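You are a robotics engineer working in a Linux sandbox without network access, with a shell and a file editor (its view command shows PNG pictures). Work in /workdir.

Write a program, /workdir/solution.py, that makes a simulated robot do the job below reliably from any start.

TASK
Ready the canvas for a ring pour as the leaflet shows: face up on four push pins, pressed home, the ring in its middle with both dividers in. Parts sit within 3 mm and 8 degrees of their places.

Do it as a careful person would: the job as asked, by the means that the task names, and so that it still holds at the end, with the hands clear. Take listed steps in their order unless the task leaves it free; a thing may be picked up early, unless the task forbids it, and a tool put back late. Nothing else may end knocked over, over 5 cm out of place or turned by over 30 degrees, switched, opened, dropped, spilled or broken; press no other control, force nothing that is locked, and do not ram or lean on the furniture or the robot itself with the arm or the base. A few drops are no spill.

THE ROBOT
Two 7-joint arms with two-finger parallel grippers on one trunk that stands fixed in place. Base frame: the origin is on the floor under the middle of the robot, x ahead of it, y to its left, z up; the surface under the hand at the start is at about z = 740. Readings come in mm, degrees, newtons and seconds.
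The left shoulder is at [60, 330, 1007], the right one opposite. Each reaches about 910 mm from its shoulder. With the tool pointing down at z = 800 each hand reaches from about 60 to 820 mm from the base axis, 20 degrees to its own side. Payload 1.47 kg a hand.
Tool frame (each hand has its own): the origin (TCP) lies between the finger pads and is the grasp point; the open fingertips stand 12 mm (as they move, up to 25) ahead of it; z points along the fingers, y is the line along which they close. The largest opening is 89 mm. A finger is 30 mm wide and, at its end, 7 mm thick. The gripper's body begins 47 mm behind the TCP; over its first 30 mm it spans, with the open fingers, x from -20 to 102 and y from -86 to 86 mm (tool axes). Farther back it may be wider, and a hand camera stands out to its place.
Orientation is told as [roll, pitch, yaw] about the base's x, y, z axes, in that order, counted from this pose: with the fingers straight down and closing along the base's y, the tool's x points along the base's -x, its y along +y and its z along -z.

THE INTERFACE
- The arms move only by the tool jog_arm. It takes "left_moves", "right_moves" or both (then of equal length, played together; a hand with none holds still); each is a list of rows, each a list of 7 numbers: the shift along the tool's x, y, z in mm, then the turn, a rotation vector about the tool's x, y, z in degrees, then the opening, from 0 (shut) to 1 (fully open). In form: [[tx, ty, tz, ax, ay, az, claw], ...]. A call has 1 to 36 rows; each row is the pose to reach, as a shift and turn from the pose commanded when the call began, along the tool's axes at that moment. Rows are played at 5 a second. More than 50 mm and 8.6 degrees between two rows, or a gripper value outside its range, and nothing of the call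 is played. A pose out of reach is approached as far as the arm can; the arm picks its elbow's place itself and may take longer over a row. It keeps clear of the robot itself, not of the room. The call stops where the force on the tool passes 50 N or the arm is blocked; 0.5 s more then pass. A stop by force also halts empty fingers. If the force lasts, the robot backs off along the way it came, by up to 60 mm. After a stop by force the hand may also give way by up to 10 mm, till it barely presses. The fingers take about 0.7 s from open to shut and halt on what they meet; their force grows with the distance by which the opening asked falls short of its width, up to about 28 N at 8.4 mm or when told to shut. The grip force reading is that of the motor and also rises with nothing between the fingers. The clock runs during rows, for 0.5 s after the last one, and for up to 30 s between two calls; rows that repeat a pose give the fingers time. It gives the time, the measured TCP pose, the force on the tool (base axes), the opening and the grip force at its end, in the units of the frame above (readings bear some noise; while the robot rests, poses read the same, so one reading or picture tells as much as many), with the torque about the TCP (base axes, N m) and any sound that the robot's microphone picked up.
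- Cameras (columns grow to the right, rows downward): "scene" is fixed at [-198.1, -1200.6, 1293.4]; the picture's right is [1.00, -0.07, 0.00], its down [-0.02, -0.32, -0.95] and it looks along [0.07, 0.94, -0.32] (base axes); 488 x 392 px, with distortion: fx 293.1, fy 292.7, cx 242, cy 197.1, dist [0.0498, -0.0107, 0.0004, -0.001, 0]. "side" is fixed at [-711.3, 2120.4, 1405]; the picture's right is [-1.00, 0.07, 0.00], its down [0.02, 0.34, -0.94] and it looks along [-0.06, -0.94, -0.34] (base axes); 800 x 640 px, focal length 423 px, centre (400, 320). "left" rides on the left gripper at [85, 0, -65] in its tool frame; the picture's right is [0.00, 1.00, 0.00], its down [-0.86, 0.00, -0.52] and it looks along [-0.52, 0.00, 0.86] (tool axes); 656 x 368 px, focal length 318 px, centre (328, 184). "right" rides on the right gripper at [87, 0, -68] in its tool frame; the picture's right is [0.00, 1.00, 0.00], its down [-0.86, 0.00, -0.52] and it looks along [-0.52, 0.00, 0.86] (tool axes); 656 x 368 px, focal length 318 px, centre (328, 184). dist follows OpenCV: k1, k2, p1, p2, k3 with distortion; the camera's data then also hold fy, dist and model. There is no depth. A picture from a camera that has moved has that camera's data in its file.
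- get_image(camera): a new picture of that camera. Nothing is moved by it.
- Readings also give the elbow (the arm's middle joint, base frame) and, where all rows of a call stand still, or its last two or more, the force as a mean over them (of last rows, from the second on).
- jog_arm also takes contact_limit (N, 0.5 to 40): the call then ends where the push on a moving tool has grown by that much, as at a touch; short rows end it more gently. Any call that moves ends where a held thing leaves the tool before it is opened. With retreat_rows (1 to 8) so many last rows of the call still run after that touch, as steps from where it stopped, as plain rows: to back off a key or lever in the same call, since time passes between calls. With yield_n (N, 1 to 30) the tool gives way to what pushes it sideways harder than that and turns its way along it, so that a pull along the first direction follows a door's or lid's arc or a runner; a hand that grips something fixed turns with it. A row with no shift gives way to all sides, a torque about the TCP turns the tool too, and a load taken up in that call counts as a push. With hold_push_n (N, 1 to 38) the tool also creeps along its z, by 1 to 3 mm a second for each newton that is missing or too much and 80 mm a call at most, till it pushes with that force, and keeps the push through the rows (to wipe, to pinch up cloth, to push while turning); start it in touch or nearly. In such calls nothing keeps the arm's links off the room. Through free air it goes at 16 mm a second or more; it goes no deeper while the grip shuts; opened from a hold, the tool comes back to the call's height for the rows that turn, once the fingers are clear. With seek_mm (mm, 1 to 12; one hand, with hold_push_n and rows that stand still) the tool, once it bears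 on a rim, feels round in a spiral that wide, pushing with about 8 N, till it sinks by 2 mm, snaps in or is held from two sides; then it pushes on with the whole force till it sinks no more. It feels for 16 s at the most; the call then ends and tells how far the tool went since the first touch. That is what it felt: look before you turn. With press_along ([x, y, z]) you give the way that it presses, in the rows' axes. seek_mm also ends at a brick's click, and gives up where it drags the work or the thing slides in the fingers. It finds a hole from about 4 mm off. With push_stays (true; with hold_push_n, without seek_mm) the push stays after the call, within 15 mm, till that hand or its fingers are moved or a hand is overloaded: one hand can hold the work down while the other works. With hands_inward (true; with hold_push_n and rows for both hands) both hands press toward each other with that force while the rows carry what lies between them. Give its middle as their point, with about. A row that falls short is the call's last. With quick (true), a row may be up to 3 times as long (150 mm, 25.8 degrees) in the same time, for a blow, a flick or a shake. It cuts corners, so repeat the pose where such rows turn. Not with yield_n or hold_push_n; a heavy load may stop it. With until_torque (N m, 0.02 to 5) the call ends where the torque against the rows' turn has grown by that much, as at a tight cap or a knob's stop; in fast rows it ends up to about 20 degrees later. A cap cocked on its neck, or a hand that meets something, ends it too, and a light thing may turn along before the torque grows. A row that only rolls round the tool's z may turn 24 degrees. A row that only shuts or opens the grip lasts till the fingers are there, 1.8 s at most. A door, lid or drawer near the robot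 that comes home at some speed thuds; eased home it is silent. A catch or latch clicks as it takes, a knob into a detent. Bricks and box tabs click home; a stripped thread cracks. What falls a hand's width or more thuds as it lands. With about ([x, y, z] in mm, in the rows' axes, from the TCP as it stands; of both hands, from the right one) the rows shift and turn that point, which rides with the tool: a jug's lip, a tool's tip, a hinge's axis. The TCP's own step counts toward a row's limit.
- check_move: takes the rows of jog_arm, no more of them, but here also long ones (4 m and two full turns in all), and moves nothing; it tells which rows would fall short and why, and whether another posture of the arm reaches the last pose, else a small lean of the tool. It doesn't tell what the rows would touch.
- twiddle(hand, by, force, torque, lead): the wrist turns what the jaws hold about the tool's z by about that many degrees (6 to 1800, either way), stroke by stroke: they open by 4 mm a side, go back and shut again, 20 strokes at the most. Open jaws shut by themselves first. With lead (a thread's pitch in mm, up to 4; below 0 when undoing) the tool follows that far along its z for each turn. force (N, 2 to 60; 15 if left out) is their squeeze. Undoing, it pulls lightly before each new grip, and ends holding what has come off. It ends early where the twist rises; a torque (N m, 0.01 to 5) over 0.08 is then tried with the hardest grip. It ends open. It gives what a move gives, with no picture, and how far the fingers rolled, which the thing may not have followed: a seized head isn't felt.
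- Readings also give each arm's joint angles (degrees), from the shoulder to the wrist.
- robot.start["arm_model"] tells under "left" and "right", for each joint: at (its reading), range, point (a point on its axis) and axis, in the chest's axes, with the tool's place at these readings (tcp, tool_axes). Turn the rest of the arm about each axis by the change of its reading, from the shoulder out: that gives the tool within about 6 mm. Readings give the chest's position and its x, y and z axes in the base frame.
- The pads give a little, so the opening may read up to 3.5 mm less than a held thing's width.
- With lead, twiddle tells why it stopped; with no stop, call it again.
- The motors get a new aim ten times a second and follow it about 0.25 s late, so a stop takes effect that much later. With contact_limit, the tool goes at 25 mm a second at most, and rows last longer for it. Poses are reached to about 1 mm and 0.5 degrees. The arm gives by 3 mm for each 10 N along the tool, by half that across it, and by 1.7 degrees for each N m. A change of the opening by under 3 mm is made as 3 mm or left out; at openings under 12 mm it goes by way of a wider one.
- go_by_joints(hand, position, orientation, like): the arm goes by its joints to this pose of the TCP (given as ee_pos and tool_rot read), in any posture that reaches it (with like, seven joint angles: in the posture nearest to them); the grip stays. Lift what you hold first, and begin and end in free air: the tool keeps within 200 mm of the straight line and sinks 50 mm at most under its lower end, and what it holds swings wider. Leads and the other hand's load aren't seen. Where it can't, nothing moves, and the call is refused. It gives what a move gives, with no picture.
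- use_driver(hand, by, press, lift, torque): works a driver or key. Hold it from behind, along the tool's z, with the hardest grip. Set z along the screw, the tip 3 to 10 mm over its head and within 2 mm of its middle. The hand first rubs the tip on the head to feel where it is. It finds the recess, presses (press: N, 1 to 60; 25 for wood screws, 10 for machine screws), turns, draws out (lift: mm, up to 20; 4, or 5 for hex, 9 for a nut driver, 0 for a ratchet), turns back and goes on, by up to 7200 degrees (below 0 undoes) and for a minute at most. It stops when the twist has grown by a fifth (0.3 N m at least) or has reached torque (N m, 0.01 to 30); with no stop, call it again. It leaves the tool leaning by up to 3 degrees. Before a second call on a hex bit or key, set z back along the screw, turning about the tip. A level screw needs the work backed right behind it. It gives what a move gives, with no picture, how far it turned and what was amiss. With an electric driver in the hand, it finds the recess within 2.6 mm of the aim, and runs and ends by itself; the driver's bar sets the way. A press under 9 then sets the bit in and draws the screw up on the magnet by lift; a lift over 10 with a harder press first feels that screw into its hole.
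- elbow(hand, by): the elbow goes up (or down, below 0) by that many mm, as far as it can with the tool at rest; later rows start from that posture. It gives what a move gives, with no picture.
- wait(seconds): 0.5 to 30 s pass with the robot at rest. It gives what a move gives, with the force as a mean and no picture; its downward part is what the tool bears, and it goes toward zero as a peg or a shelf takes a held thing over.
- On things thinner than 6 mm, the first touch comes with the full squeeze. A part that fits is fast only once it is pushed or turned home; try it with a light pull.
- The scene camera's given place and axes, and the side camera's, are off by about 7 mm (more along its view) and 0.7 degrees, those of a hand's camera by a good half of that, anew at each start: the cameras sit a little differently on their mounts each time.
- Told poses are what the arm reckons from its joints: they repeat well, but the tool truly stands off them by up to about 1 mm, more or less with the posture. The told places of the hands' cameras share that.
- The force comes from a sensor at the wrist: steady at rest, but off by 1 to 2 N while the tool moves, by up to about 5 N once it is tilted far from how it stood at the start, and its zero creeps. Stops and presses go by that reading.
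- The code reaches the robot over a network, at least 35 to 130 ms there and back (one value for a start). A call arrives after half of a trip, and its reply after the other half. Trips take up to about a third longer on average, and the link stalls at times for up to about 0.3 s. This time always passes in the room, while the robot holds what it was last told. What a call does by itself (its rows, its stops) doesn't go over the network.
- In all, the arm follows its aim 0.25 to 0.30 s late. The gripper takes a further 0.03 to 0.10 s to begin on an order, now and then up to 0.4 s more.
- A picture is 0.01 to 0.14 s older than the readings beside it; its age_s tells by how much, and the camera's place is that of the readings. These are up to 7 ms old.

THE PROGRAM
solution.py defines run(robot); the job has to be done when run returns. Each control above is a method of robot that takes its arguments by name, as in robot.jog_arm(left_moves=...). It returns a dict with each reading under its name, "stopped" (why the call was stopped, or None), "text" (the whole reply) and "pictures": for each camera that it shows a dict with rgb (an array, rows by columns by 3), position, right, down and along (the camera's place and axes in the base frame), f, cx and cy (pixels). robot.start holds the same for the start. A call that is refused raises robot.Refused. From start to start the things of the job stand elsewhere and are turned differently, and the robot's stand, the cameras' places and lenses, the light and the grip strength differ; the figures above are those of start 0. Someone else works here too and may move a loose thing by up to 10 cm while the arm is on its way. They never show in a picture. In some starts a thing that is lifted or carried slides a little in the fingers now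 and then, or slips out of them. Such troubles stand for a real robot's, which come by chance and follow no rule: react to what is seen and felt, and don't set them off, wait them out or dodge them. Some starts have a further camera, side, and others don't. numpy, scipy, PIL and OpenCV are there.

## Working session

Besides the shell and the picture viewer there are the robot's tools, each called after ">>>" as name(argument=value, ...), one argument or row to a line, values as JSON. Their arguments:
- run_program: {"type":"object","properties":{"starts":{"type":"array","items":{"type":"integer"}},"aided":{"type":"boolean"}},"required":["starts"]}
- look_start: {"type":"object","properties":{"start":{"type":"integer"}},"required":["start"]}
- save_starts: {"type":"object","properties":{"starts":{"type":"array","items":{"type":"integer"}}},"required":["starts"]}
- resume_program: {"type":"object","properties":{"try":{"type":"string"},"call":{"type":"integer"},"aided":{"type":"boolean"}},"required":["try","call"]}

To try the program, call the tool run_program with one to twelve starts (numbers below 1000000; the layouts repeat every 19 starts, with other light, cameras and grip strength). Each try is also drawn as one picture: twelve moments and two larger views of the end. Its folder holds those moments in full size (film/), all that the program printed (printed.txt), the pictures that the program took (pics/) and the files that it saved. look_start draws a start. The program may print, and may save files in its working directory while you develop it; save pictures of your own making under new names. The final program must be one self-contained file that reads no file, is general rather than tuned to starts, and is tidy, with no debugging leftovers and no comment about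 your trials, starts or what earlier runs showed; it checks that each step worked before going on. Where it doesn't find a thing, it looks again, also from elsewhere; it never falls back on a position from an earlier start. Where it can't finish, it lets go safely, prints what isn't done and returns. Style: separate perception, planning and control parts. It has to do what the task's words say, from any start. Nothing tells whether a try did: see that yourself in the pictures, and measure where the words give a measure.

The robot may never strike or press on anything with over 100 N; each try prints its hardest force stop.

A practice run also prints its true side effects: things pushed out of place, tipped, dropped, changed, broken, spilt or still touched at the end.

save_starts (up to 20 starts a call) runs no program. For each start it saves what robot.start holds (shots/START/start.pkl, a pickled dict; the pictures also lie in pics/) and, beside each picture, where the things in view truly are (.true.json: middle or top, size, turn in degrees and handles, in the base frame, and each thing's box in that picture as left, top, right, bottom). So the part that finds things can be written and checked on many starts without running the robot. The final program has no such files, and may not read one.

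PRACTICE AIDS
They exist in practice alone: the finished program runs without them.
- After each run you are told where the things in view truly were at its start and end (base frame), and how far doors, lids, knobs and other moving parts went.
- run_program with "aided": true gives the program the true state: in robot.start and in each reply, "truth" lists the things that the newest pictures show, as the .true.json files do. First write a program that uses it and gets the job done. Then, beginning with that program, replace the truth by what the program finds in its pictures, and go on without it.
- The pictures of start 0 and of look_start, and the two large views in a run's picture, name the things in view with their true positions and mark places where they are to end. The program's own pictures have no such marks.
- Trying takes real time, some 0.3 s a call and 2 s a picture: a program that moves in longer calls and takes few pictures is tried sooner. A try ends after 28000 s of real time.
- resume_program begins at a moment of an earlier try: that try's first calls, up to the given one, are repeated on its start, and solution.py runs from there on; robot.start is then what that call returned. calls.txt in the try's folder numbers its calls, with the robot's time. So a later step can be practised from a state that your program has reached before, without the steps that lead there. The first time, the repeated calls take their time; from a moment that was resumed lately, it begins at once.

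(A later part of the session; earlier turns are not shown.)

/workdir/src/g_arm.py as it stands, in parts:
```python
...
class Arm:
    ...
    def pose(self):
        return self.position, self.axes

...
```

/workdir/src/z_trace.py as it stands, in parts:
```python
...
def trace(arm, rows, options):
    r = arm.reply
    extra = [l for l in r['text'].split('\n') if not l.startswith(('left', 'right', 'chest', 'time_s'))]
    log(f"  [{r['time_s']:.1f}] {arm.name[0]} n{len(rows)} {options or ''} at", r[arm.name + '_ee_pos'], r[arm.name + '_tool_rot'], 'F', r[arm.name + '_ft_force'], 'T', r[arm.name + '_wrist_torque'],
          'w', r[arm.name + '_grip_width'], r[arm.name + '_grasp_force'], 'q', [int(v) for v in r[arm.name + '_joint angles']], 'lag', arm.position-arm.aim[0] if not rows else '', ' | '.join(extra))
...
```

>>> run_program(
  starts=[7,8,9,10,11,12,13,14,15,16,17,18],
  aided=true,
)

```text
start 7: the program ran to its end; ended at 917 s after 578 calls; force stops 0; side effects: none; picture: runs/014_start7/film.png
truly, at the start (base frame, mm): primed canvas middle [470.0, 2.0, 755.0], turned -90.0 degrees; pouring ring middle [345.0, -175.0, 769.0], turned 160.0 degrees; pink divider middle [510.0, -188.0, 776.0], turned 0.0 degrees; teal divider middle [510.0, -258.0, 776.0], turned 0.0 degrees; push pin middle [573.0, 167.0, 755.0], turned -126.0 degrees; push pin middle [540.0, 174.0, 755.0], turned -86.0 degrees; canvas work board middle [448.0, 2.0, 751.0], turned -90.0 degrees; leaflet middle [760.0, -21.0, 873.0], turned -96.0 degrees
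truly, at the end (base frame, mm): primed canvas middle [464.0, -3.0, 777.0], turned -90.0 degrees; pouring ring middle [463.0, -2.0, 809.0], turned 180.0 degrees; pink divider middle [463.0, -1.0, 818.0], turned -90.0 degrees; teal divider middle [464.0, -2.0, 818.0], turned 0.0 degrees; push pin middle [378.0, -89.0, 762.0], turned 108.0 degrees; teal mailer left inner wall middle [435.0, -681.0, 741.0], turned to 0.0 degrees (shut 90.0, open 0.0); teal mailer left wall top middle [435.0, -715.0, 741.0], turned to 0.0 degrees (shut 90.0, open 0.0)
truly, parts that move: teal mailer left inner wall turns from 90 (shut) to 0 (open) degrees: 0 at the start, 0 to 0 on the way, 0 at the end; teal mailer left wall top turns from 90 (shut) to 0 (open) degrees: 0 at the start, 0 to 0 on the way, 0 at the end
MISS 129.3 a pin has been moved

start 8: the program ran to its end; ended at 1025 s after 639 calls; force stops 0; side effects: none; picture: runs/014_start8/film.png
truly, at the start (base frame, mm): primed canvas middle [414.0, -71.0, 755.0], turned -90.0 degrees; pouring ring middle [303.0, -319.0, 769.0], turned 34.0 degrees; pink divider middle [454.0, -261.0, 776.0], turned 0.0 degrees; teal divider middle [454.0, -331.0, 776.0], turned 0.0 degrees; push pin middle [450.0, 275.0, 755.0], turned 11.0 degrees; push pin middle [261.0, 25.0, 755.0], turned -88.0 degrees; push pin middle [273.0, 203.0, 755.0], turned 98.0 degrees; push pin middle [345.0, 270.0, 755.0], turned 85.0 degrees; canvas work board middle [392.0, -71.0, 751.0], turned -90.0 degrees; leaflet middle [719.0, -52.0, 873.0], turned -92.0 degrees
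truly, at the end (base frame, mm): primed canvas middle [413.0, -78.0, 778.0], turned -90.0 degrees; pouring ring middle [413.0, -77.0, 810.0], turned 0.0 degrees; pink divider middle [547.0, -68.0, 747.0], turned -89.0 degrees; teal divider middle [454.0, -331.0, 776.0], turned 0.0 degrees; push pin middle [327.0, -164.0, 762.0], turned 167.0 degrees; push pin middle [499.0, -164.0, 762.0], turned 80.0 degrees; teal mailer left inner wall middle [385.0, -731.0, 741.0], turned to 0.0 degrees (shut 90.0, open 0.0); teal mailer left wall top middle [385.0, -765.0, 741.0], turned to 0.0 degrees (shut 90.0, open 0.0); teal mailer left outer wall middle [385.0, -800.0, 741.0], turned to -0.0 degrees (shut 90.0, open 0.0)
truly, parts that move: teal mailer left inner wall turns from 90 (shut) to 0 (open) degrees: 0 at the start, 0 to 0 on the way, 0 at the end; teal mailer left wall top turns from 90 (shut) to 0 (open) degrees: 0 at the start, 0 to 0 on the way, 0 at the end; teal mailer left outer wall turns from 90 (shut) to 0 (open) degrees: -0 at the start, -0 to -0 on the way, -0 at the end
MISS 246.1 the left hand was stopped on its way
MISS 306.6 the pin has slid in the fingers
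MISS 868.9 the right hand was stopped on its way
MISS 906.9 the pink divider couldn't be measured
MISS 944.3 the pink divider wasn't found
MISS 976.9 the pink divider wasn't found
MISS 1012.4 the pink divider couldn't be measured
not done putting the pink divider in the pink divider couldn't be measured

start 9: the program ran to its end; ended at 802 s after 502 calls; force stops 0; side effects: none; picture: runs/014_start9/film.png
truly, at the start (base frame, mm): primed canvas middle [513.0, -3.0, 755.0], turned -90.0 degrees; pouring ring middle [535.0, -325.0, 769.0], turned -54.0 degrees; pink divider middle [554.0, -193.0, 776.0], turned 0.0 degrees; teal divider middle [554.0, -263.0, 776.0], turned 0.0 degrees; push pin middle [586.0, 188.0, 755.0], turned 61.0 degrees; push pin middle [555.0, 302.0, 755.0], turned -5.0 degrees; push pin middle [588.0, 150.0, 755.0], turned 35.0 degrees; push pin middle [403.0, 192.0, 755.0], turned 109.0 degrees; canvas work board middle [491.0, -3.0, 751.0], turned -90.0 degrees; leaflet middle [812.0, -40.0, 873.0], turned -78.0 degrees
truly, at the end (base frame, mm): primed canvas middle [515.0, -10.0, 777.0], turned -89.0 degrees; pouring ring middle [515.0, -11.0, 809.0], turned -90.0 degrees; pink divider middle [515.0, -11.0, 818.0], turned -89.0 degrees; teal divider middle [515.0, -10.0, 818.0], turned 0.0 degrees; push pin middle [428.0, 75.0, 762.0], turned 85.0 degrees; push pin middle [430.0, -97.0, 762.0], turned 82.0 degrees; push pin middle [601.0, 77.0, 762.0], turned 81.0 degrees; teal mailer left inner wall middle [485.0, -681.0, 741.0], turned to 0.0 degrees (shut 90.0, open 0.0); teal mailer left wall top middle [485.0, -715.0, 741.0], turned to 0.0 degrees (shut 90.0, open 0.0)
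truly, parts that move: teal mailer left inner wall turns from 90 (shut) to 0 (open) degrees: 0 at the start, 0 to 0 on the way, 0 at the end; teal mailer left wall top turns from 90 (shut) to 0 (open) degrees: 0 at the start, 0 to 0 on the way, 0 at the end; teal mailer left outer wall turns from 90 (shut) to 0 (open) degrees: -0 at the start, -0 to -0 on the way, -0 at the end; teal mailer left back ear turns from 90 (shut) to 0 (open) degrees: 0 at the start, 0 to 0 on the way, 0 at the end

start 10: the program ran to its end; ended at 995 s after 604 calls; force stops 0; side effects: none; picture: runs/014_start10/film.png
truly, at the start (base frame, mm): primed canvas middle [466.0, -101.0, 755.0], turned -90.0 degrees; pouring ring middle [415.0, -373.0, 769.0], turned -166.0 degrees; pink divider middle [507.0, -290.0, 776.0], turned 0.0 degrees; teal divider middle [507.0, -360.0, 776.0], turned 0.0 degrees; push pin middle [445.0, 35.0, 755.0], turned 158.0 degrees; push pin middle [538.0, 140.0, 755.0], turned -31.0 degrees; push pin middle [506.0, 78.0, 755.0], turned 176.0 degrees; push pin middle [303.0, 44.0, 755.0], turned 103.0 degrees; canvas work board middle [444.0, -101.0, 751.0], turned -90.0 degrees; leaflet middle [754.0, -173.0, 873.0], turned -97.0 degrees
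truly, at the end (base frame, mm): primed canvas middle [467.0, -108.0, 777.0], turned -90.0 degrees; pouring ring middle [467.0, -107.0, 809.0], turned 178.0 degrees; pink divider middle [467.0, -106.0, 818.0], turned -92.0 degrees; teal divider middle [467.0, -107.0, 818.0], turned -2.0 degrees; push pin middle [554.0, -22.0, 762.0], turned 79.0 degrees; push pin middle [381.0, -194.0, 762.0], turned 168.0 degrees; push pin middle [553.0, -195.0, 762.0], turned -55.0 degrees; push pin middle [381.0, -22.0, 762.0], turned 100.0 degrees; teal mailer left inner wall middle [435.0, -781.0, 741.0], turned to 0.0 degrees (shut 90.0, open 0.0); teal mailer left wall top middle [435.0, -815.0, 741.0], turned to 0.0 degrees (shut 90.0, open 0.0)
truly, parts that move: teal mailer left inner wall turns from 90 (shut) to 0 (open) degrees: 0 at the start, 0 to 0 on the way, 0 at the end; teal mailer left wall top turns from 90 (shut) to 0 (open) degrees: 0 at the start, 0 to 0 on the way, 0 at the end
MISS 136.3 a pin has been moved
MISS 546.9 the left hand was stopped on its way

start 11: the program ran to its end; ended at 803 s after 526 calls; force stops 0; side effects: none; picture: runs/014_start11/film.png
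truly, at the start (base frame, mm): primed canvas middle [463.0, -163.0, 755.0], turned -90.0 degrees; pouring ring middle [324.0, -420.0, 769.0], turned 25.0 degrees; pink divider middle [502.0, -353.0, 776.0], turned 0.0 degrees; teal divider middle [502.0, -423.0, 776.0], turned 0.0 degrees; push pin middle [317.0, -36.0, 755.0], turned 137.0 degrees; push pin middle [401.0, -16.0, 755.0], turned 25.0 degrees; push pin middle [470.0, -16.0, 755.0], turned -38.0 degrees; push pin middle [506.0, 68.0, 755.0], turned 110.0 degrees; canvas work board middle [441.0, -163.0, 751.0], turned -90.0 degrees; leaflet middle [747.0, -178.0, 873.0], turned -87.0 degrees
truly, at the end (base frame, mm): primed canvas middle [517.0, -219.0, 777.0], turned -171.0 degrees; pouring ring middle [516.0, -219.0, 809.0], turned 8.0 degrees; pink divider middle [517.0, -220.0, 818.0], turned -82.0 degrees; teal divider middle [517.0, -219.0, 818.0], turned 8.0 degrees; push pin middle [589.0, -121.0, 762.0], turned 12.0 degrees; push pin middle [418.0, -147.0, 763.0], turned -3.0 degrees; push pin middle [616.0, -291.0, 761.0], turned 20.0 degrees; push pin middle [445.0, -318.0, 762.0], turned -3.0 degrees; teal mailer left inner wall middle [435.0, -781.0, 741.0], turned to 0.0 degrees (shut 90.0, open 0.0); teal mailer left wall top middle [435.0, -815.0, 741.0], turned to 0.0 degrees (shut 90.0, open 0.0); teal mailer left outer wall middle [435.0, -850.0, 741.0], turned to -0.0 degrees (shut 90.0, open 0.0); teal mailer left front ear middle [349.0, -860.0, 741.0], turned to -0.0 degrees (shut 90.0, open 0.0); teal mailer left back ear middle [522.0, -860.0, 741.0], turned to 0.0 degrees (shut 90.0, open 0.0)
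truly, parts that move: teal mailer left inner wall turns from 90 (shut) to 0 (open) degrees: 0 at the start, 0 to 0 on the way, 0 at the end; teal mailer left wall top turns from 90 (shut) to 0 (open) degrees: 0 at the start, 0 to 0 on the way, 0 at the end; teal mailer left outer wall turns from 90 (shut) to 0 (open) degrees: -0 at the start, -0 to -0 on the way, -0 at the end; teal mailer left front ear turns from 90 (shut) to 0 (open) degrees: -0 at the start, -0 to -0 on the way, -0 at the end; teal mailer left back ear turns from 90 (shut) to 0 (open) degrees: 0 at the start, 0 to 0 on the way, 0 at the end
MISS 534.9 the left hand was stopped on its way

start 12: the program ran to its end; ended at 1016 s after 660 calls; force stops 0; side effects: none; picture: runs/014_start12/film.png
truly, at the start (base frame, mm): primed canvas middle [422.0, -10.0, 755.0], turned -90.0 degrees; pouring ring middle [337.0, -295.0, 769.0], turned -119.0 degrees; pink divider middle [463.0, -200.0, 776.0], turned 0.0 degrees; teal divider middle [463.0, -270.0, 776.0], turned 0.0 degrees; push pin middle [335.0, 191.0, 755.0], turned -124.0 degrees; push pin middle [523.0, 259.0, 755.0], turned 113.0 degrees; push pin middle [480.0, 234.0, 755.0], turned -23.0 degrees; leaflet middle [698.0, -84.0, 873.0], turned -94.0 degrees; canvas work board middle [400.0, -10.0, 751.0], turned -90.0 degrees
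truly, at the end (base frame, mm): primed canvas middle [418.0, -40.0, 777.0], turned -95.0 degrees; pouring ring middle [418.0, -41.0, 809.0], turned -95.0 degrees; pink divider middle [418.0, -41.0, 818.0], turned -95.0 degrees; teal divider middle [418.0, -41.0, 818.0], turned -5.0 degrees; push pin middle [496.0, -134.0, 762.0], turned -125.0 degrees; push pin middle [324.0, -118.0, 762.0], turned 74.0 degrees; teal mailer left inner wall middle [385.0, -681.0, 741.0], turned to 0.0 degrees (shut 90.0, open 0.0); teal mailer left wall top middle [385.0, -715.0, 741.0], turned to 0.0 degrees (shut 90.0, open 0.0); teal mailer left outer wall middle [385.0, -750.0, 741.0], turned to -0.0 degrees (shut 90.0, open 0.0)
truly, parts that move: teal mailer left inner wall turns from 90 (shut) to 0 (open) degrees: 0 at the start, 0 to 0 on the way, 0 at the end; teal mailer left outer wall turns from 90 (shut) to 0 (open) degrees: -0 at the start, -0 to -0 on the way, -0 at the end; teal mailer left wall top turns from 90 (shut) to 0 (open) degrees: 0 at the start, 0 to 0 on the way, 0 at the end
MISS 140.1 the left hand was stopped on its way
MISS 483.1 the left hand was stopped on its way
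MISS 607.8 the right hand was stopped on its way
MISS 665.4 the left hand was stopped on its way
MISS 730.6 the right hand was stopped on its way
MISS 842.8 the right hand was stopped on its way

start 13: the program ran to its end; ended at 837 s after 523 calls; force stops 0; side effects: none; picture: runs/014_start13/film.png
truly, at the start (base frame, mm): primed canvas middle [472.0, -60.0, 755.0], turned -90.0 degrees; pouring ring middle [542.0, -396.0, 769.0], turned -111.0 degrees; pink divider middle [513.0, -250.0, 776.0], turned 0.0 degrees; teal divider middle [513.0, -320.0, 776.0], turned 0.0 degrees; push pin middle [364.0, 83.0, 755.0], turned 141.0 degrees; push pin middle [447.0, 109.0, 755.0], turned 134.0 degrees; push pin middle [370.0, 267.0, 755.0], turned -27.0 degrees; push pin middle [511.0, 215.0, 755.0], turned 69.0 degrees; canvas work board middle [450.0, -60.0, 751.0], turned -90.0 degrees; leaflet middle [762.0, -124.0, 873.0], turned -93.0 degrees
truly, at the end (base frame, mm): primed canvas middle [473.0, -69.0, 778.0], turned -90.0 degrees; pouring ring middle [474.0, -69.0, 810.0], turned -91.0 degrees; pink divider middle [474.0, -69.0, 818.0], turned -91.0 degrees; teal divider middle [474.0, -69.0, 818.0], turned -1.0 degrees; push pin middle [387.0, -156.0, 762.0], turned 75.0 degrees; teal mailer left inner wall middle [435.0, -731.0, 741.0], turned to 0.0 degrees (shut 90.0, open 0.0); teal mailer left wall top middle [435.0, -765.0, 741.0], turned to 0.0 degrees (shut 90.0, open 0.0); teal mailer left outer wall middle [435.0, -800.0, 741.0], turned to -0.0 degrees (shut 90.0, open 0.0)
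truly, parts that move: teal mailer left inner wall turns from 90 (shut) to 0 (open) degrees: 0 at the start, 0 to 0 on the way, 0 at the end; teal mailer left wall top turns from 90 (shut) to 0 (open) degrees: 0 at the start, 0 to 0 on the way, 0 at the end; teal mailer left outer wall turns from 90 (shut) to 0 (open) degrees: -0 at the start, -0 to -0 on the way, -0 at the end; teal mailer left back ear turns from 90 (shut) to 0 (open) degrees: 0 at the start, 0 to 0 on the way, 0 at the end; teal mailer left lid wing turns from 90 (shut) to 0 (open) degrees: 0 at the start, 0 to 0 on the way, 0 at the end

start 14: the program ran to its end; ended at 896 s after 550 calls; force stops 0; side effects: none; picture: runs/014_start14/film.png
truly, at the start (base frame, mm): primed canvas middle [468.0, -75.0, 755.0], turned -89.0 degrees; pouring ring middle [592.0, -327.0, 769.0], turned -177.0 degrees; pink divider middle [510.0, -264.0, 776.0], turned 1.0 degrees; teal divider middle [511.0, -334.0, 776.0], turned 1.0 degrees; push pin middle [320.0, 146.0, 755.0], turned 93.0 degrees; push pin middle [395.0, 196.0, 755.0], turned -18.0 degrees; push pin middle [354.0, 90.0, 755.0], turned -98.0 degrees; push pin middle [506.0, 145.0, 755.0], turned -63.0 degrees; canvas work board middle [446.0, -75.0, 751.0], turned -89.0 degrees; leaflet middle [773.0, -77.0, 873.0], turned -83.0 degrees
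truly, at the end (base frame, mm): primed canvas middle [469.0, -82.0, 778.0], turned -90.0 degrees; pouring ring middle [470.0, -82.0, 810.0], turned 180.0 degrees; pink divider middle [471.0, -82.0, 818.0], turned -90.0 degrees; teal divider middle [471.0, -82.0, 818.0], turned 0.0 degrees; push pin middle [382.0, 4.0, 763.0], turned 102.0 degrees; push pin middle [556.0, -167.0, 762.0], turned 108.0 degrees; push pin middle [555.0, 5.0, 762.0], turned 79.0 degrees; push pin middle [383.0, -168.0, 762.0], turned 99.0 degrees; teal mailer left inner wall middle [435.0, -731.0, 741.0], turned to 0.0 degrees (shut 90.0, open 0.0); teal mailer left wall top middle [435.0, -765.0, 741.0], turned to 0.0 degrees (shut 90.0, open 0.0); teal mailer left outer wall middle [435.0, -800.0, 741.0], turned to -0.0 degrees (shut 90.0, open 0.0); teal mailer left front ear middle [349.0, -810.0, 741.0], turned to -0.0 degrees (shut 90.0, open 0.0)
truly, parts that move: teal mailer left inner wall turns from 90 (shut) to 0 (open) degrees: 0 at the start, 0 to 0 on the way, 0 at the end; teal mailer left wall top turns from 90 (shut) to 0 (open) degrees: 0 at the start, 0 to 0 on the way, 0 at the end; teal mailer left outer wall turns from 90 (shut) to 0 (open) degrees: -0 at the start, -0 to -0 on the way, -0 at the end; teal mailer left front ear turns from 90 (shut) to 0 (open) degrees: -0 at the start, -0 to -0 on the way, -0 at the end

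start 15: the program ran to its end; ended at 893 s after 560 calls; force stops 0; side effects: none; picture: runs/014_start15/film.png
truly, at the start (base frame, mm): primed canvas middle [461.0, 85.0, 755.0], turned -90.0 degrees; pouring ring middle [350.0, -194.0, 769.0], turned -120.0 degrees; pink divider middle [501.0, -105.0, 776.0], turned 0.0 degrees; teal divider middle [500.0, -175.0, 776.0], turned 0.0 degrees; push pin middle [338.0, 281.0, 755.0], turned -170.0 degrees; push pin middle [574.0, 308.0, 755.0], turned -48.0 degrees; push pin middle [589.0, 231.0, 755.0], turned 74.0 degrees; canvas work board middle [439.0, 85.0, 751.0], turned -90.0 degrees; leaflet middle [763.0, 84.0, 873.0], turned -95.0 degrees
truly, at the end (base frame, mm): primed canvas middle [453.0, 74.0, 777.0], turned -95.0 degrees; pouring ring middle [452.0, 72.0, 809.0], turned -95.0 degrees; pink divider middle [452.0, 72.0, 818.0], turned -95.0 degrees; teal divider middle [452.0, 73.0, 818.0], turned -5.0 degrees; push pin middle [359.0, -4.0, 762.0], turned 74.0 degrees; teal mailer left inner wall middle [435.0, -581.0, 741.0], turned to 0.0 degrees (shut 90.0, open 0.0); teal mailer left wall top middle [435.0, -615.0, 741.0], turned to 0.0 degrees (shut 90.0, open 0.0); teal mailer left outer wall middle [435.0, -650.0, 741.0], turned to -0.0 degrees (shut 90.0, open 0.0); teal mailer left front ear middle [348.0, -660.0, 741.0], turned to -0.0 degrees (shut 90.0, open 0.0)
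truly, parts that move: teal mailer left inner wall turns from 90 (shut) to 0 (open) degrees: 0 at the start, 0 to 0 on the way, 0 at the end; teal mailer left wall top turns from 90 (shut) to 0 (open) degrees: 0 at the start, 0 to 0 on the way, 0 at the end; teal mailer left outer wall turns from 90 (shut) to 0 (open) degrees: -0 at the start, -0 to -0 on the way, -0 at the end; teal mailer left front ear turns from 90 (shut) to 0 (open) degrees: -0 at the start, -0 to -0 on the way, -0 at the end

start 16: the program ran to its end; ended at 814 s after 504 calls; force stops 0; side effects: none; picture: runs/014_start16/film.png
truly, at the start (base frame, mm): primed canvas middle [472.0, -60.0, 755.0], turned -90.0 degrees; pouring ring middle [438.0, -242.0, 769.0], turned 8.0 degrees; pink divider middle [513.0, -250.0, 776.0], turned 0.0 degrees; teal divider middle [513.0, -320.0, 776.0], turned 0.0 degrees; push pin middle [537.0, 67.0, 755.0], turned 14.0 degrees; push pin middle [573.0, 93.0, 755.0], turned 25.0 degrees; canvas work board middle [450.0, -60.0, 751.0], turned -90.0 degrees; leaflet middle [749.0, -147.0, 873.0], turned -95.0 degrees
truly, at the end (base frame, mm): primed canvas middle [472.0, -67.0, 777.0], turned -90.0 degrees; pouring ring middle [472.0, -67.0, 809.0], turned 0.0 degrees; pink divider middle [472.0, -67.0, 818.0], turned -90.0 degrees; teal divider middle [472.0, -67.0, 818.0], turned 0.0 degrees; push pin middle [385.0, -153.0, 762.0], turned 79.0 degrees; teal mailer left inner wall middle [435.0, -731.0, 741.0], turned to 0.0 degrees (shut 90.0, open 0.0); teal mailer left wall top middle [435.0, -765.0, 741.0], turned to 0.0 degrees (shut 90.0, open 0.0); teal mailer left outer wall middle [435.0, -800.0, 741.0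], turned to -0.0 degrees (shut 90.0, open 0.0)
truly, parts that move: teal mailer left inner wall turns from 90 (shut) to 0 (open) degrees: 0 at the start, 0 to 0 on the way, 0 at the end; teal mailer left outer wall turns from 90 (shut) to 0 (open) degrees: -0 at the start, -0 to -0 on the way, -0 at the end; teal mailer left wall top turns from 90 (shut) to 0 (open) degrees: 0 at the start, 0 to 0 on the way, 0 at the end

start 17: the program ran to its end; ended at 951 s after 585 calls; force stops 0; side effects: none; picture: runs/014_start17/film.png
truly, at the start (base frame, mm): primed canvas middle [422.0, -10.0, 755.0], turned -90.0 degrees; pouring ring middle [369.0, -309.0, 769.0], turned -33.0 degrees; pink divider middle [463.0, -200.0, 776.0], turned 0.0 degrees; teal divider middle [463.0, -270.0, 776.0], turned 0.0 degrees; push pin middle [257.0, 181.0, 755.0], turned 105.0 degrees; push pin middle [329.0, 154.0, 755.0], turned -168.0 degrees; push pin middle [280.0, 41.0, 755.0], turned 129.0 degrees; push pin middle [337.0, 250.0, 755.0], turned 13.0 degrees; canvas work board middle [400.0, -10.0, 751.0], turned -90.0 degrees; leaflet middle [708.0, -21.0, 873.0], turned -86.0 degrees
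truly, at the end (base frame, mm): primed canvas middle [422.0, -20.0, 777.0], turned -90.0 degrees; pouring ring middle [423.0, -21.0, 809.0], turned 3.0 degrees; pink divider middle [423.0, -20.0, 818.0], turned -87.0 degrees; teal divider middle [423.0, -21.0, 818.0], turned 3.0 degrees; push pin middle [335.0, -106.0, 762.0], turned -11.0 degrees; push pin middle [508.0, -106.0, 762.0], turned 102.0 degrees; push pin middle [335.0, 66.0, 762.0], turned 101.0 degrees; push pin middle [508.0, 66.0, 762.0], turned 78.0 degrees; teal mailer left inner wall middle [385.0, -681.0, 741.0], turned to 0.0 degrees (shut 90.0, open 0.0); teal mailer left wall top middle [385.0, -715.0, 741.0], turned to 0.0 degrees (shut 90.0, open 0.0); teal mailer left outer wall middle [385.0, -750.0, 741.0], turned to -0.0 degrees (shut 90.0, open 0.0)
truly, parts that move: teal mailer left inner wall turns from 90 (shut) to 0 (open) degrees: 0 at the start, 0 to 0 on the way, 0 at the end; teal mailer left wall top turns from 90 (shut) to 0 (open) degrees: 0 at the start, 0 to 0 on the way, 0 at the end; teal mailer left outer wall turns from 90 (shut) to 0 (open) degrees: -0 at the start, -0 to -0 on the way, -0 at the end
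MISS 144.5 a pin has been moved

start 18: the program ran to its end; ended at 858 s after 529 calls; force stops 0; side effects: none; picture: runs/014_start18/film.png
truly, at the start (base frame, mm): primed canvas middle [472.0, 90.0, 755.0], turned -90.0 degrees; pouring ring middle [570.0, -240.0, 769.0], turned -54.0 degrees; pink divider middle [513.0, -100.0, 776.0], turned 0.0 degrees; teal divider middle [513.0, -170.0, 776.0], turned 0.0 degrees; push pin middle [533.0, 398.0, 755.0], turned 85.0 degrees; push pin middle [557.0, 272.0, 755.0], turned 12.0 degrees; push pin middle [328.0, 219.0, 755.0], turned 163.0 degrees; push pin middle [570.0, 219.0, 755.0], turned 27.0 degrees; canvas work board middle [450.0, 90.0, 751.0], turned -90.0 degrees
truly, at the end (base frame, mm): primed canvas middle [471.0, 84.0, 777.0], turned -90.0 degrees; pouring ring middle [472.0, 84.0, 809.0], turned -91.0 degrees; pink divider middle [473.0, 84.0, 818.0], turned -91.0 degrees; teal divider middle [473.0, 84.0, 818.0], turned -1.0 degrees; push pin middle [385.0, 171.0, 763.0], turned 78.0 degrees; push pin middle [384.0, -2.0, 762.0], turned 100.0 degrees; push pin middle [558.0, 170.0, 762.0], turned 80.0 degrees; push pin middle [557.0, -3.0, 762.0], turned 79.0 degrees; teal mailer left inner wall middle [435.0, -581.0, 741.0], turned to 0.0 degrees (shut 90.0, open 0.0); teal mailer left wall top middle [435.0, -615.0, 741.0], turned to 0.0 degrees (shut 90.0, open 0.0); teal mailer left outer wall middle [435.0, -650.0, 741.0], turned to -0.0 degrees (shut 90.0, open 0.0)
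truly, parts that move: teal mailer left inner wall turns from 90 (shut) to 0 (open) degrees: 0 at the start, 0 to 0 on the way, 0 at the end; teal mailer left wall top turns from 90 (shut) to 0 (open) degrees: 0 at the start, 0 to 0 on the way, 0 at the end; teal mailer left outer wall turns from 90 (shut) to 0 (open) degrees: -0 at the start, -0 to -0 on the way, -0 at the end; teal mailer left back ear turns from 90 (shut) to 0 (open) degrees: 0 at the start, 0 to 0 on the way, 0 at the end; teal mailer left lid wing turns from 90 (shut) to 0 (open) degrees: 0 at the start, 0 to 0 on the way, 0 at the end
```

```bash
cd /workdir; cat > ms.sh <<'E'
#!/bin/bash
# ms.sh run : context of each miss
for d in $(ls -dv runs/$1*); do f=$d/trace.txt; grep -q "^MISS" $f || continue; echo "=== $d"; grep -B${2:-3} -A${3:-0} "^MISS" $f | sed "s/the commanded pose.*//; s/ T \[[^]]*\]//; s/lag  //" | cut -c1-260; done
E
chmod +x ms.sh; ./ms.sh 014 4 | grep -v "^frame"
```

```text
=== runs/014_start7
  [127.0] l n16  at [326.1, 141.9, 879.7] [-0.1, 0.2, 106.7] F [-0.2, -0.3, 0.0] w 45.2 0.1 q [24, -21, 10, 153, 5, 47, -42] 
  [128.2] l n3  at [325.7, 142.2, 813.8] [0.1, -0.1, 106.7] F [-0.4, -0.3, 0.1] w 45.2 0.0 q [24, -10, 11, 157, 4, 33, -41] 
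  [129.3] l n0 {'rest': 0.5} at [325.8, 141.7, 814.2] [0.1, 0.0, 106.7] F [-0.3, -0.1, -0.2] w 45.2 0.0 q [24, -10, 11, 157, 4, 33, -41] lag [-0.   -0.29  0.42] 
last look 3.902403062097203e-21 [8.82 3.57 1.34]
MISS a pin has been moved
=== runs/014_start8
  [241.5] l n4  at [246.5, 28.8, 773.2] [0.2, 0.1, -18.9] F [-0.3, 0.2, 0.2] w 18.7 28.0 q [70, 2, -12, 152, 0, 25, -141] 
carry 1 772.9 26.78756524126868
  [242.7] l n3  at [246.7, 28.9, 799.6] [0.2, 0.1, -18.9] F [-0.4, 0.3, -0.1] w 18.7 27.9 q [69, -2, -11, 152, -1, 30, -139] 
  [246.1] l n29  at [270.8, 15.6, 799.9] [-0.5, 0.3, 23.5] F [-0.4, 0.0, 0.3] w 0.0 23.1 q [67, 0, -11, 148, 1, 30, -101] stopped in row 15 (left hand): the held thing left the tool; 
MISS the left hand was stopped on its way
--
  [305.4] l n0 {'rest': 0.5} at [411.8, -53.0, 841.4] [-0.5, -50.0, -89.2] F [0.7, -0.2, -0.6] w 18.4 27.7 q [1, 16, 38, 132, 87, 28, 47] lag [-0.43  0.05 -0.34] 
  [306.6] r n0 {'rest': 0.5} at [412.8, -121.8, 887.2] [0.2, -44.5, 89.9] F [-0.2, -0.3, 0.4] w 31.6 0.0 q [-12, -7, 24, 146, 65, 52, 54] lag [-0.34 -0.93 -2.53] 
held left [-4.49  0.19 10.14] [ 0.66  0.03 -0.75] change [ 5.81  0.26 -6.77] [ 1.35 43.31  1.  ] 0.59
depth 0.1819698183830949
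MISS the pin has slid in the fingers
--
  [863.1] r n4  at [455.2, -260.8, 820.0] [0.2, 0.0, 179.7] F [-0.2, 0.1, 0.1] w 2.4 24.7 q [5, 1, 4, 142, 0, 36, 10] 
  [864.7] r n5  at [454.7, -261.1, 845.4] [0.2, 0.0, 179.7] F [-0.5, -0.2, 0.3] w 2.4 24.6 q [5, -1, 4, 141, 0, 40, 10] 
  [866.3] r n5  at [454.6, -260.6, 931.5] [0.2, -0.1, 179.7] F [-0.2, 0.0, 0.0] w 2.4 25.0 q [5, -10, 4, 134, 0, 56, 9] 
  [868.9] r n10  at [414.0, -76.9, 930.4] [0.2, -0.1, 179.7] F [-0.4, 0.0, 0.3] w 0.0 23.2 q [16, -4, 18, 127, 1, 56, 34] heard: thud | stopped in row 10 (right hand): the held thing left the tool; 
MISS the right hand was stopped on its way
--
  [901.0] r n0 {'rest': 0.5} at [553.6, -78.3, 920.2] [0.0, -0.1, 130.1] F [-0.2, 0.0, 0.4] w 88.7 0.1 q [5, 19, 24, 101, -9, 61, 82] lag [ 0.   -0.11 -0.06] 
  [905.8] r n20  at [553.4, -43.3, 920.4] [0.0, -0.2, -130.0] F [-0.3, 0.0, 0.4] w 88.7 0.1 q [-1, 26, 37, 95, -17, 64, -8] 
  [906.9] r n0 {'rest': 0.5} at [553.4, -43.4, 920.4] [0.0, -0.2, -130.0] F [-0.2, 0.1, 0.4] w 88.7 0.0 q [-1, 26, 37, 95, -17, 64, -8] lag [-0.2   0.21  0.14] 
plate [549.3  -66.95 800.91] [1.   0.01 0.  ] [ 0.   -0.03 -1.  ] 0.2890742805001808
MISS the pink divider couldn't be measured
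--
  [938.9] r n8  at [401.4, -400.1, 1076.3] [0.0, 30.9, -180.0] F [-0.2, 0.1, 0.3] w 88.7 0.0 q [22, -57, -27, 149, -28, 55, 10] 
  [940.0] r n0 {'rest': 0.5} at [401.4, -399.6, 1076.2] [0.1, 30.8, -180.0] F [-0.2, 0.1, 0.2] w 88.7 0.1 q [22, -57, -27, 149, -28, 55, 10] lag [-0.89  0.33  0.48] 
  [943.2] r n12  at [402.8, -69.8, 1076.4] [0.0, 30.8, 180.0] F [-0.1, -0.2, 0.3] w 88.7 0.0 q [30, -27, 13, 133, -18, 51, 52] 
  [944.3] r n0 {'rest': 0.5} at [402.8, -69.6, 1076.0] [0.0, 30.8, -180.0] F [-0.2, -0.1, 0.3] w 88.7 0.0 q [30, -27, 13, 133, -18, 51, 52] lag [0.51 0.33 0.28] 
MISS the pink divider wasn't found
--
  [971.6] r n8  at [401.7, -400.1, 1076.6] [-0.2, 30.8, 179.8] F [0.0, 0.2, 0.6] w 88.7 0.1 q [20, -56, -25, 149, -25, 54, 8] 
  [972.7] r n0 {'rest': 0.5} at [401.8, -399.7, 1076.5] [-0.1, 30.8, 179.8] F [0.0, 0.2, 0.5] w 88.7 0.0 q [20, -56, -25, 149, -25, 54, 8] lag [-0.49  0.23  0.78] 
  [975.8] r n12  at [402.5, -68.8, 1076.4] [-0.1, 30.8, 179.8] F [0.4, 0.1, 0.5] w 88.7 0.0 q [27, -27, 16, 133, -16, 51, 51] 
  [976.9] r n0 {'rest': 0.5} at [402.4, -69.3, 1076.3] [-0.2, 30.8, 179.8] F [0.1, 0.0, 0.7] w 88.7 0.1 q [27, -27, 16, 133, -16, 51, 51] lag [0.11 0.63 0.58] 
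MISS the pink divider wasn't found
--
  [1006.5] r n0 {'rest': 0.5} at [553.4, -77.8, 920.3] [0.1, -0.1, 130.2] F [-0.2, -0.2, 0.3] w 88.7 0.1 q [19, 18, 8, 101, -3, 60, 79] lag [-0.83  0.15  0.03] 
  [1011.3] r n20  at [554.2, -42.8, 920.7] [0.0, -0.1, -129.9] F [-0.3, -0.1, 0.4] w 88.7 0.1 q [11, 23, 22, 96, -9, 62, -13] 
  [1012.4] r n0 {'rest': 0.5} at [554.2, -43.0, 920.6] [0.0, -0.1, -129.9] F [-0.3, -0.2, 0.5] w 88.7 0.1 q [11, 23, 22, 96, -9, 62, -13] lag [-0.03  0.37  0.33] 
plate [553.12 -66.71 800.57] [1.   0.01 0.02] [ 0.02 -0.05 -1.  ] 0.3043119287715296
MISS the pink divider couldn't be measured
=== runs/014_start10
  [133.9] l n8  at [540.9, 153.5, 881.4] [0.2, -0.2, -99.4] F [0.2, 0.1, 0.2] w 45.2 0.0 q [15, 13, 5, 115, -1, 51, 101] 
  [135.2] l n3  at [541.1, 153.6, 815.8] [0.2, -0.2, -99.5] F [0.2, 0.0, -0.2] w 45.2 0.0 q [15, 19, 4, 118, -2, 41, 102] 
  [136.3] l n0 {'rest': 0.5} at [541.2, 153.7, 815.9] [0.2, -0.2, -99.5] F [0.1, 0.0, -0.2] w 45.2 0.1 q [15, 19, 4, 118, -2, 41, 102] lag [ 0.29 -0.01  0.26] 
last look 8.347489015675816e-18 [-11.63  -3.5    5.3 ]
MISS a pin has been moved
--
  [540.1] l n4  at [497.1, 55.8, 774.2] [0.0, 0.4, -115.0] F [0.1, -0.3, 0.1] w 15.6 23.6 q [28, 25, 3, 117, -3, 36, 99] 
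carry 1 772.9 26.889416980658325
  [541.4] l n3  at [497.4, 55.7, 800.7] [0.0, 0.4, -114.9] F [-0.2, -0.2, -0.1] w 15.6 23.7 q [28, 22, 4, 117, -2, 40, 99] 
  [546.9] l n28  at [548.7, 140.2, 800.7] [0.0, -0.1, 109.3] F [0.2, -0.1, -0.2] w 0.0 19.6 q [-1, 25, 24, 115, -15, 42, -38] stopped in row 25 (left hand): the held thing left the tool; 
MISS the left hand was stopped on its way
=== runs/014_start11
  [522.7] r n4  at [464.1, -268.5, 950.9] [-14.8, 0.1, 179.2] F [-0.1, -0.2, -0.4] w 44.0 0.1 q [-8, -11, 9, 132, 19, 59, -8] 
  [525.9] r n13  at [381.3, -593.3, 1060.8] [0.0, 10.1, 179.9] F [1.2, 0.8, 0.4] w 43.5 0.0 q [-27, -19, -13, 122, 2, 68, -40] 
  [533.7] l n36  at [463.0, -123.1, 994.4] [0.6, -21.7, -92.6] F [0.2, -0.4, -2.4] w 18.1 27.1 q [94, 27, -62, 96, 47, 63, 105] 
  [534.9] l n36  at [463.6, -122.7, 996.0] [-4.6, -22.1, -78.6] F [0.2, -0.3, 0.0] w 0.0 19.5 q [95, 27, -64, 97, 48, 63, 117] stopped in row 4 (left hand): the held thing left the tool; 
MISS the left hand was stopped on its way
=== runs/014_start12
carry 1 773.6984541922827 27.69366759707077
  [130.8] l n3  at [522.5, 258.7, 798.5] [0.1, -0.1, 1.7] F [-0.3, 0.3, -0.1] w 18.4 28.1 q [-28, 19, 37, 128, -19, 37, -155] 
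  [137.2] l n29  at [508.6, 204.9, 798.6] [0.0, 0.0, 151.8] F [-0.5, -0.1, -0.1] w 18.4 27.7 q [0, 15, 15, 129, -6, 36, -7] 
  [140.1] l n25  at [501.8, 175.7, 798.5] [-0.2, 0.0, -126.4] F [-0.2, 0.4, 0.1] w 0.0 21.8 q [14, 15, 4, 128, -2, 36, 74] stopped in row 13 (left hand): the held thing left the tool; 
MISS the left hand was stopped on its way
--
  [479.0] l n4  at [266.3, -54.4, 773.7] [-0.2, -0.2, 47.5] F [-0.4, 0.1, -0.1] w 18.8 28.1 q [35, 15, 25, 135, -13, 30, -60] 
carry 1 772.9 26.24967200579897
  [480.2] l n3  at [266.8, -54.6, 799.4] [-0.2, -0.1, 47.5] F [-0.7, 0.0, -0.1] w 18.8 26.8 q [34, 11, 27, 135, -9, 34, -63] 
  [483.1] l n27  at [293.5, -45.4, 799.4] [0.0, 0.8, 84.7] F [-0.8, 0.3, -0.3] w 0.0 21.5 q [36, 11, 21, 134, -6, 33, -32] stopped in row 12 (left hand): the held thing left the tool; 
MISS the left hand was stopped on its way
--
  [602.5] r n8 {'contact_limit': 4.0} at [419.4, -99.0, 775.0] [0.1, 0.4, -179.9] F [-0.3, 0.0, 0.3] w 47.6 0.1 q [26, 12, 6, 138, -3, 29, 35] 
  [604.5] r n4  at [419.5, -99.0, 775.3] [0.2, 0.5, 179.8] F [-0.2, -0.5, 0.3] w 29.1 27.3 q [26, 12, 6, 138, -3, 29, 35] 
  [606.1] r n5  at [419.9, -98.1, 815.3] [0.2, 0.2, 179.8] F [-0.3, -0.1, -1.5] w 29.1 28.0 q [25, 6, 7, 137, -1, 36, 34] 
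  [607.8] r n7  at [420.3, -100.7, 816.7] [-14.3, 0.4, -179.5] F [-0.5, -0.2, 0.0] w 0.0 22.6 q [20, 3, 9, 142, 25, 28, 7] stopped in row 7 (right hand): the held thing left the tool; 
MISS the right hand was stopped on its way
--
  [648.6] r n4  at [421.8, -115.5, 949.6] [-14.8, 0.1, 180.0] F [-0.4, -0.1, 0.5] w 43.6 0.0 q [4, -13, 19, 135, 22, 53, 10] 
  [651.6] r n12  at [379.3, -440.3, 1059.1] [0.1, 10.0, 179.8] F [0.0, 0.0, 0.4] w 43.6 0.1 q [-13, -36, -5, 136, 0, 70, -18] 
  [659.4] l n36  at [421.6, 28.8, 992.1] [1.0, -21.3, -92.1] F [-0.6, 0.1, -2.0] w 18.0 27.7 q [17, -9, 15, 126, 25, 53, 106] 
  [665.4] l n36  at [422.9, 90.5, 873.6] [-69.4, -7.9, -2.7] F [-0.3, -0.1, -0.5] w 0.0 22.6 q [7, 9, -1, 143, 85, 69, 111] heard: thud | stopped in row 27 (left hand): the held thing left the tool; 
MISS the left hand was stopped on its way
--
  [727.0] r n13 {'contact_limit': 4.0} at [336.8, -294.3, 789.5] [0.2, 0.3, -165.0] F [-0.4, 0.0, 0.8] w 74.0 0.0 q [19, -15, -14, 167, -8, 27, -1] 
  [728.8] r n4  at [336.8, -294.2, 789.0] [0.2, 0.4, -165.0] F [-0.4, 0.1, 0.5] w 56.0 28.2 q [19, -15, -14, 167, -8, 27, -1] 
carry 1 794.05 48.05189729682729
  [730.6] r n5  at [336.4, -295.1, 836.9] [0.2, 0.4, -165.0] F [-0.2, -0.1, 0.7] w 45.2 0.1 q [20, -26, -14, 165, -10, 40, 0] stopped in row 5 (right hand): the held thing left the tool; 
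MISS the right hand was stopped on its way
--
  [837.9] r n1  at [461.9, -199.2, 837.9] [0.0, -0.3, -180.0] F [-0.6, -0.2, 0.6] w 21.6 0.1 q [18, 3, 0, 136, 0, 40, 17] 
  [839.9] r n7 {'contact_limit': 4.0} at [461.2, -200.4, 819.4] [0.0, -0.3, 180.0] F [-0.4, -0.1, 0.4] w 21.6 0.1 q [18, 5, 0, 137, 0, 37, 17] 
  [841.4] r n4  at [461.0, -200.5, 819.3] [-0.3, 0.1, 180.0] F [-0.3, -0.3, 0.4] w 2.4 24.6 q [18, 5, 0, 138, 0, 36, 17] 
  [842.8] r n5  at [461.3, -200.3, 844.2] [-0.4, 0.2, 180.0] F [-0.6, 0.0, 0.5] w 0.0 22.8 q [18, 1, 0, 137, 0, 40, 17] stopped in row 5 (right hand): the held thing left the tool; 
MISS the right hand was stopped on its way
=== runs/014_start17
  [142.2] l n9  at [270.7, 179.8, 882.2] [0.1, -0.4, 174.6] F [0.1, 0.1, 0.5] w 45.2 0.0 q [-5, -47, 41, 162, 33, 62, 2] 
  [143.4] l n3  at [269.8, 180.4, 813.2] [0.0, -0.5, 174.5] F [0.3, -0.2, -0.1] w 45.2 0.0 q [-6, -34, 49, 167, 39, 44, 1] 
  [144.5] l n0 {'rest': 0.5} at [270.0, 180.4, 813.4] [0.1, -0.4, 174.5] F [0.3, -0.2, -0.1] w 45.2 0.0 q [-6, -34, 49, 167, 39, 44, 1] lag [-0.59  0.09  0.31] 
last look 0.021553467959165573 [-7.82  9.02  8.02]
MISS a pin has been moved
```

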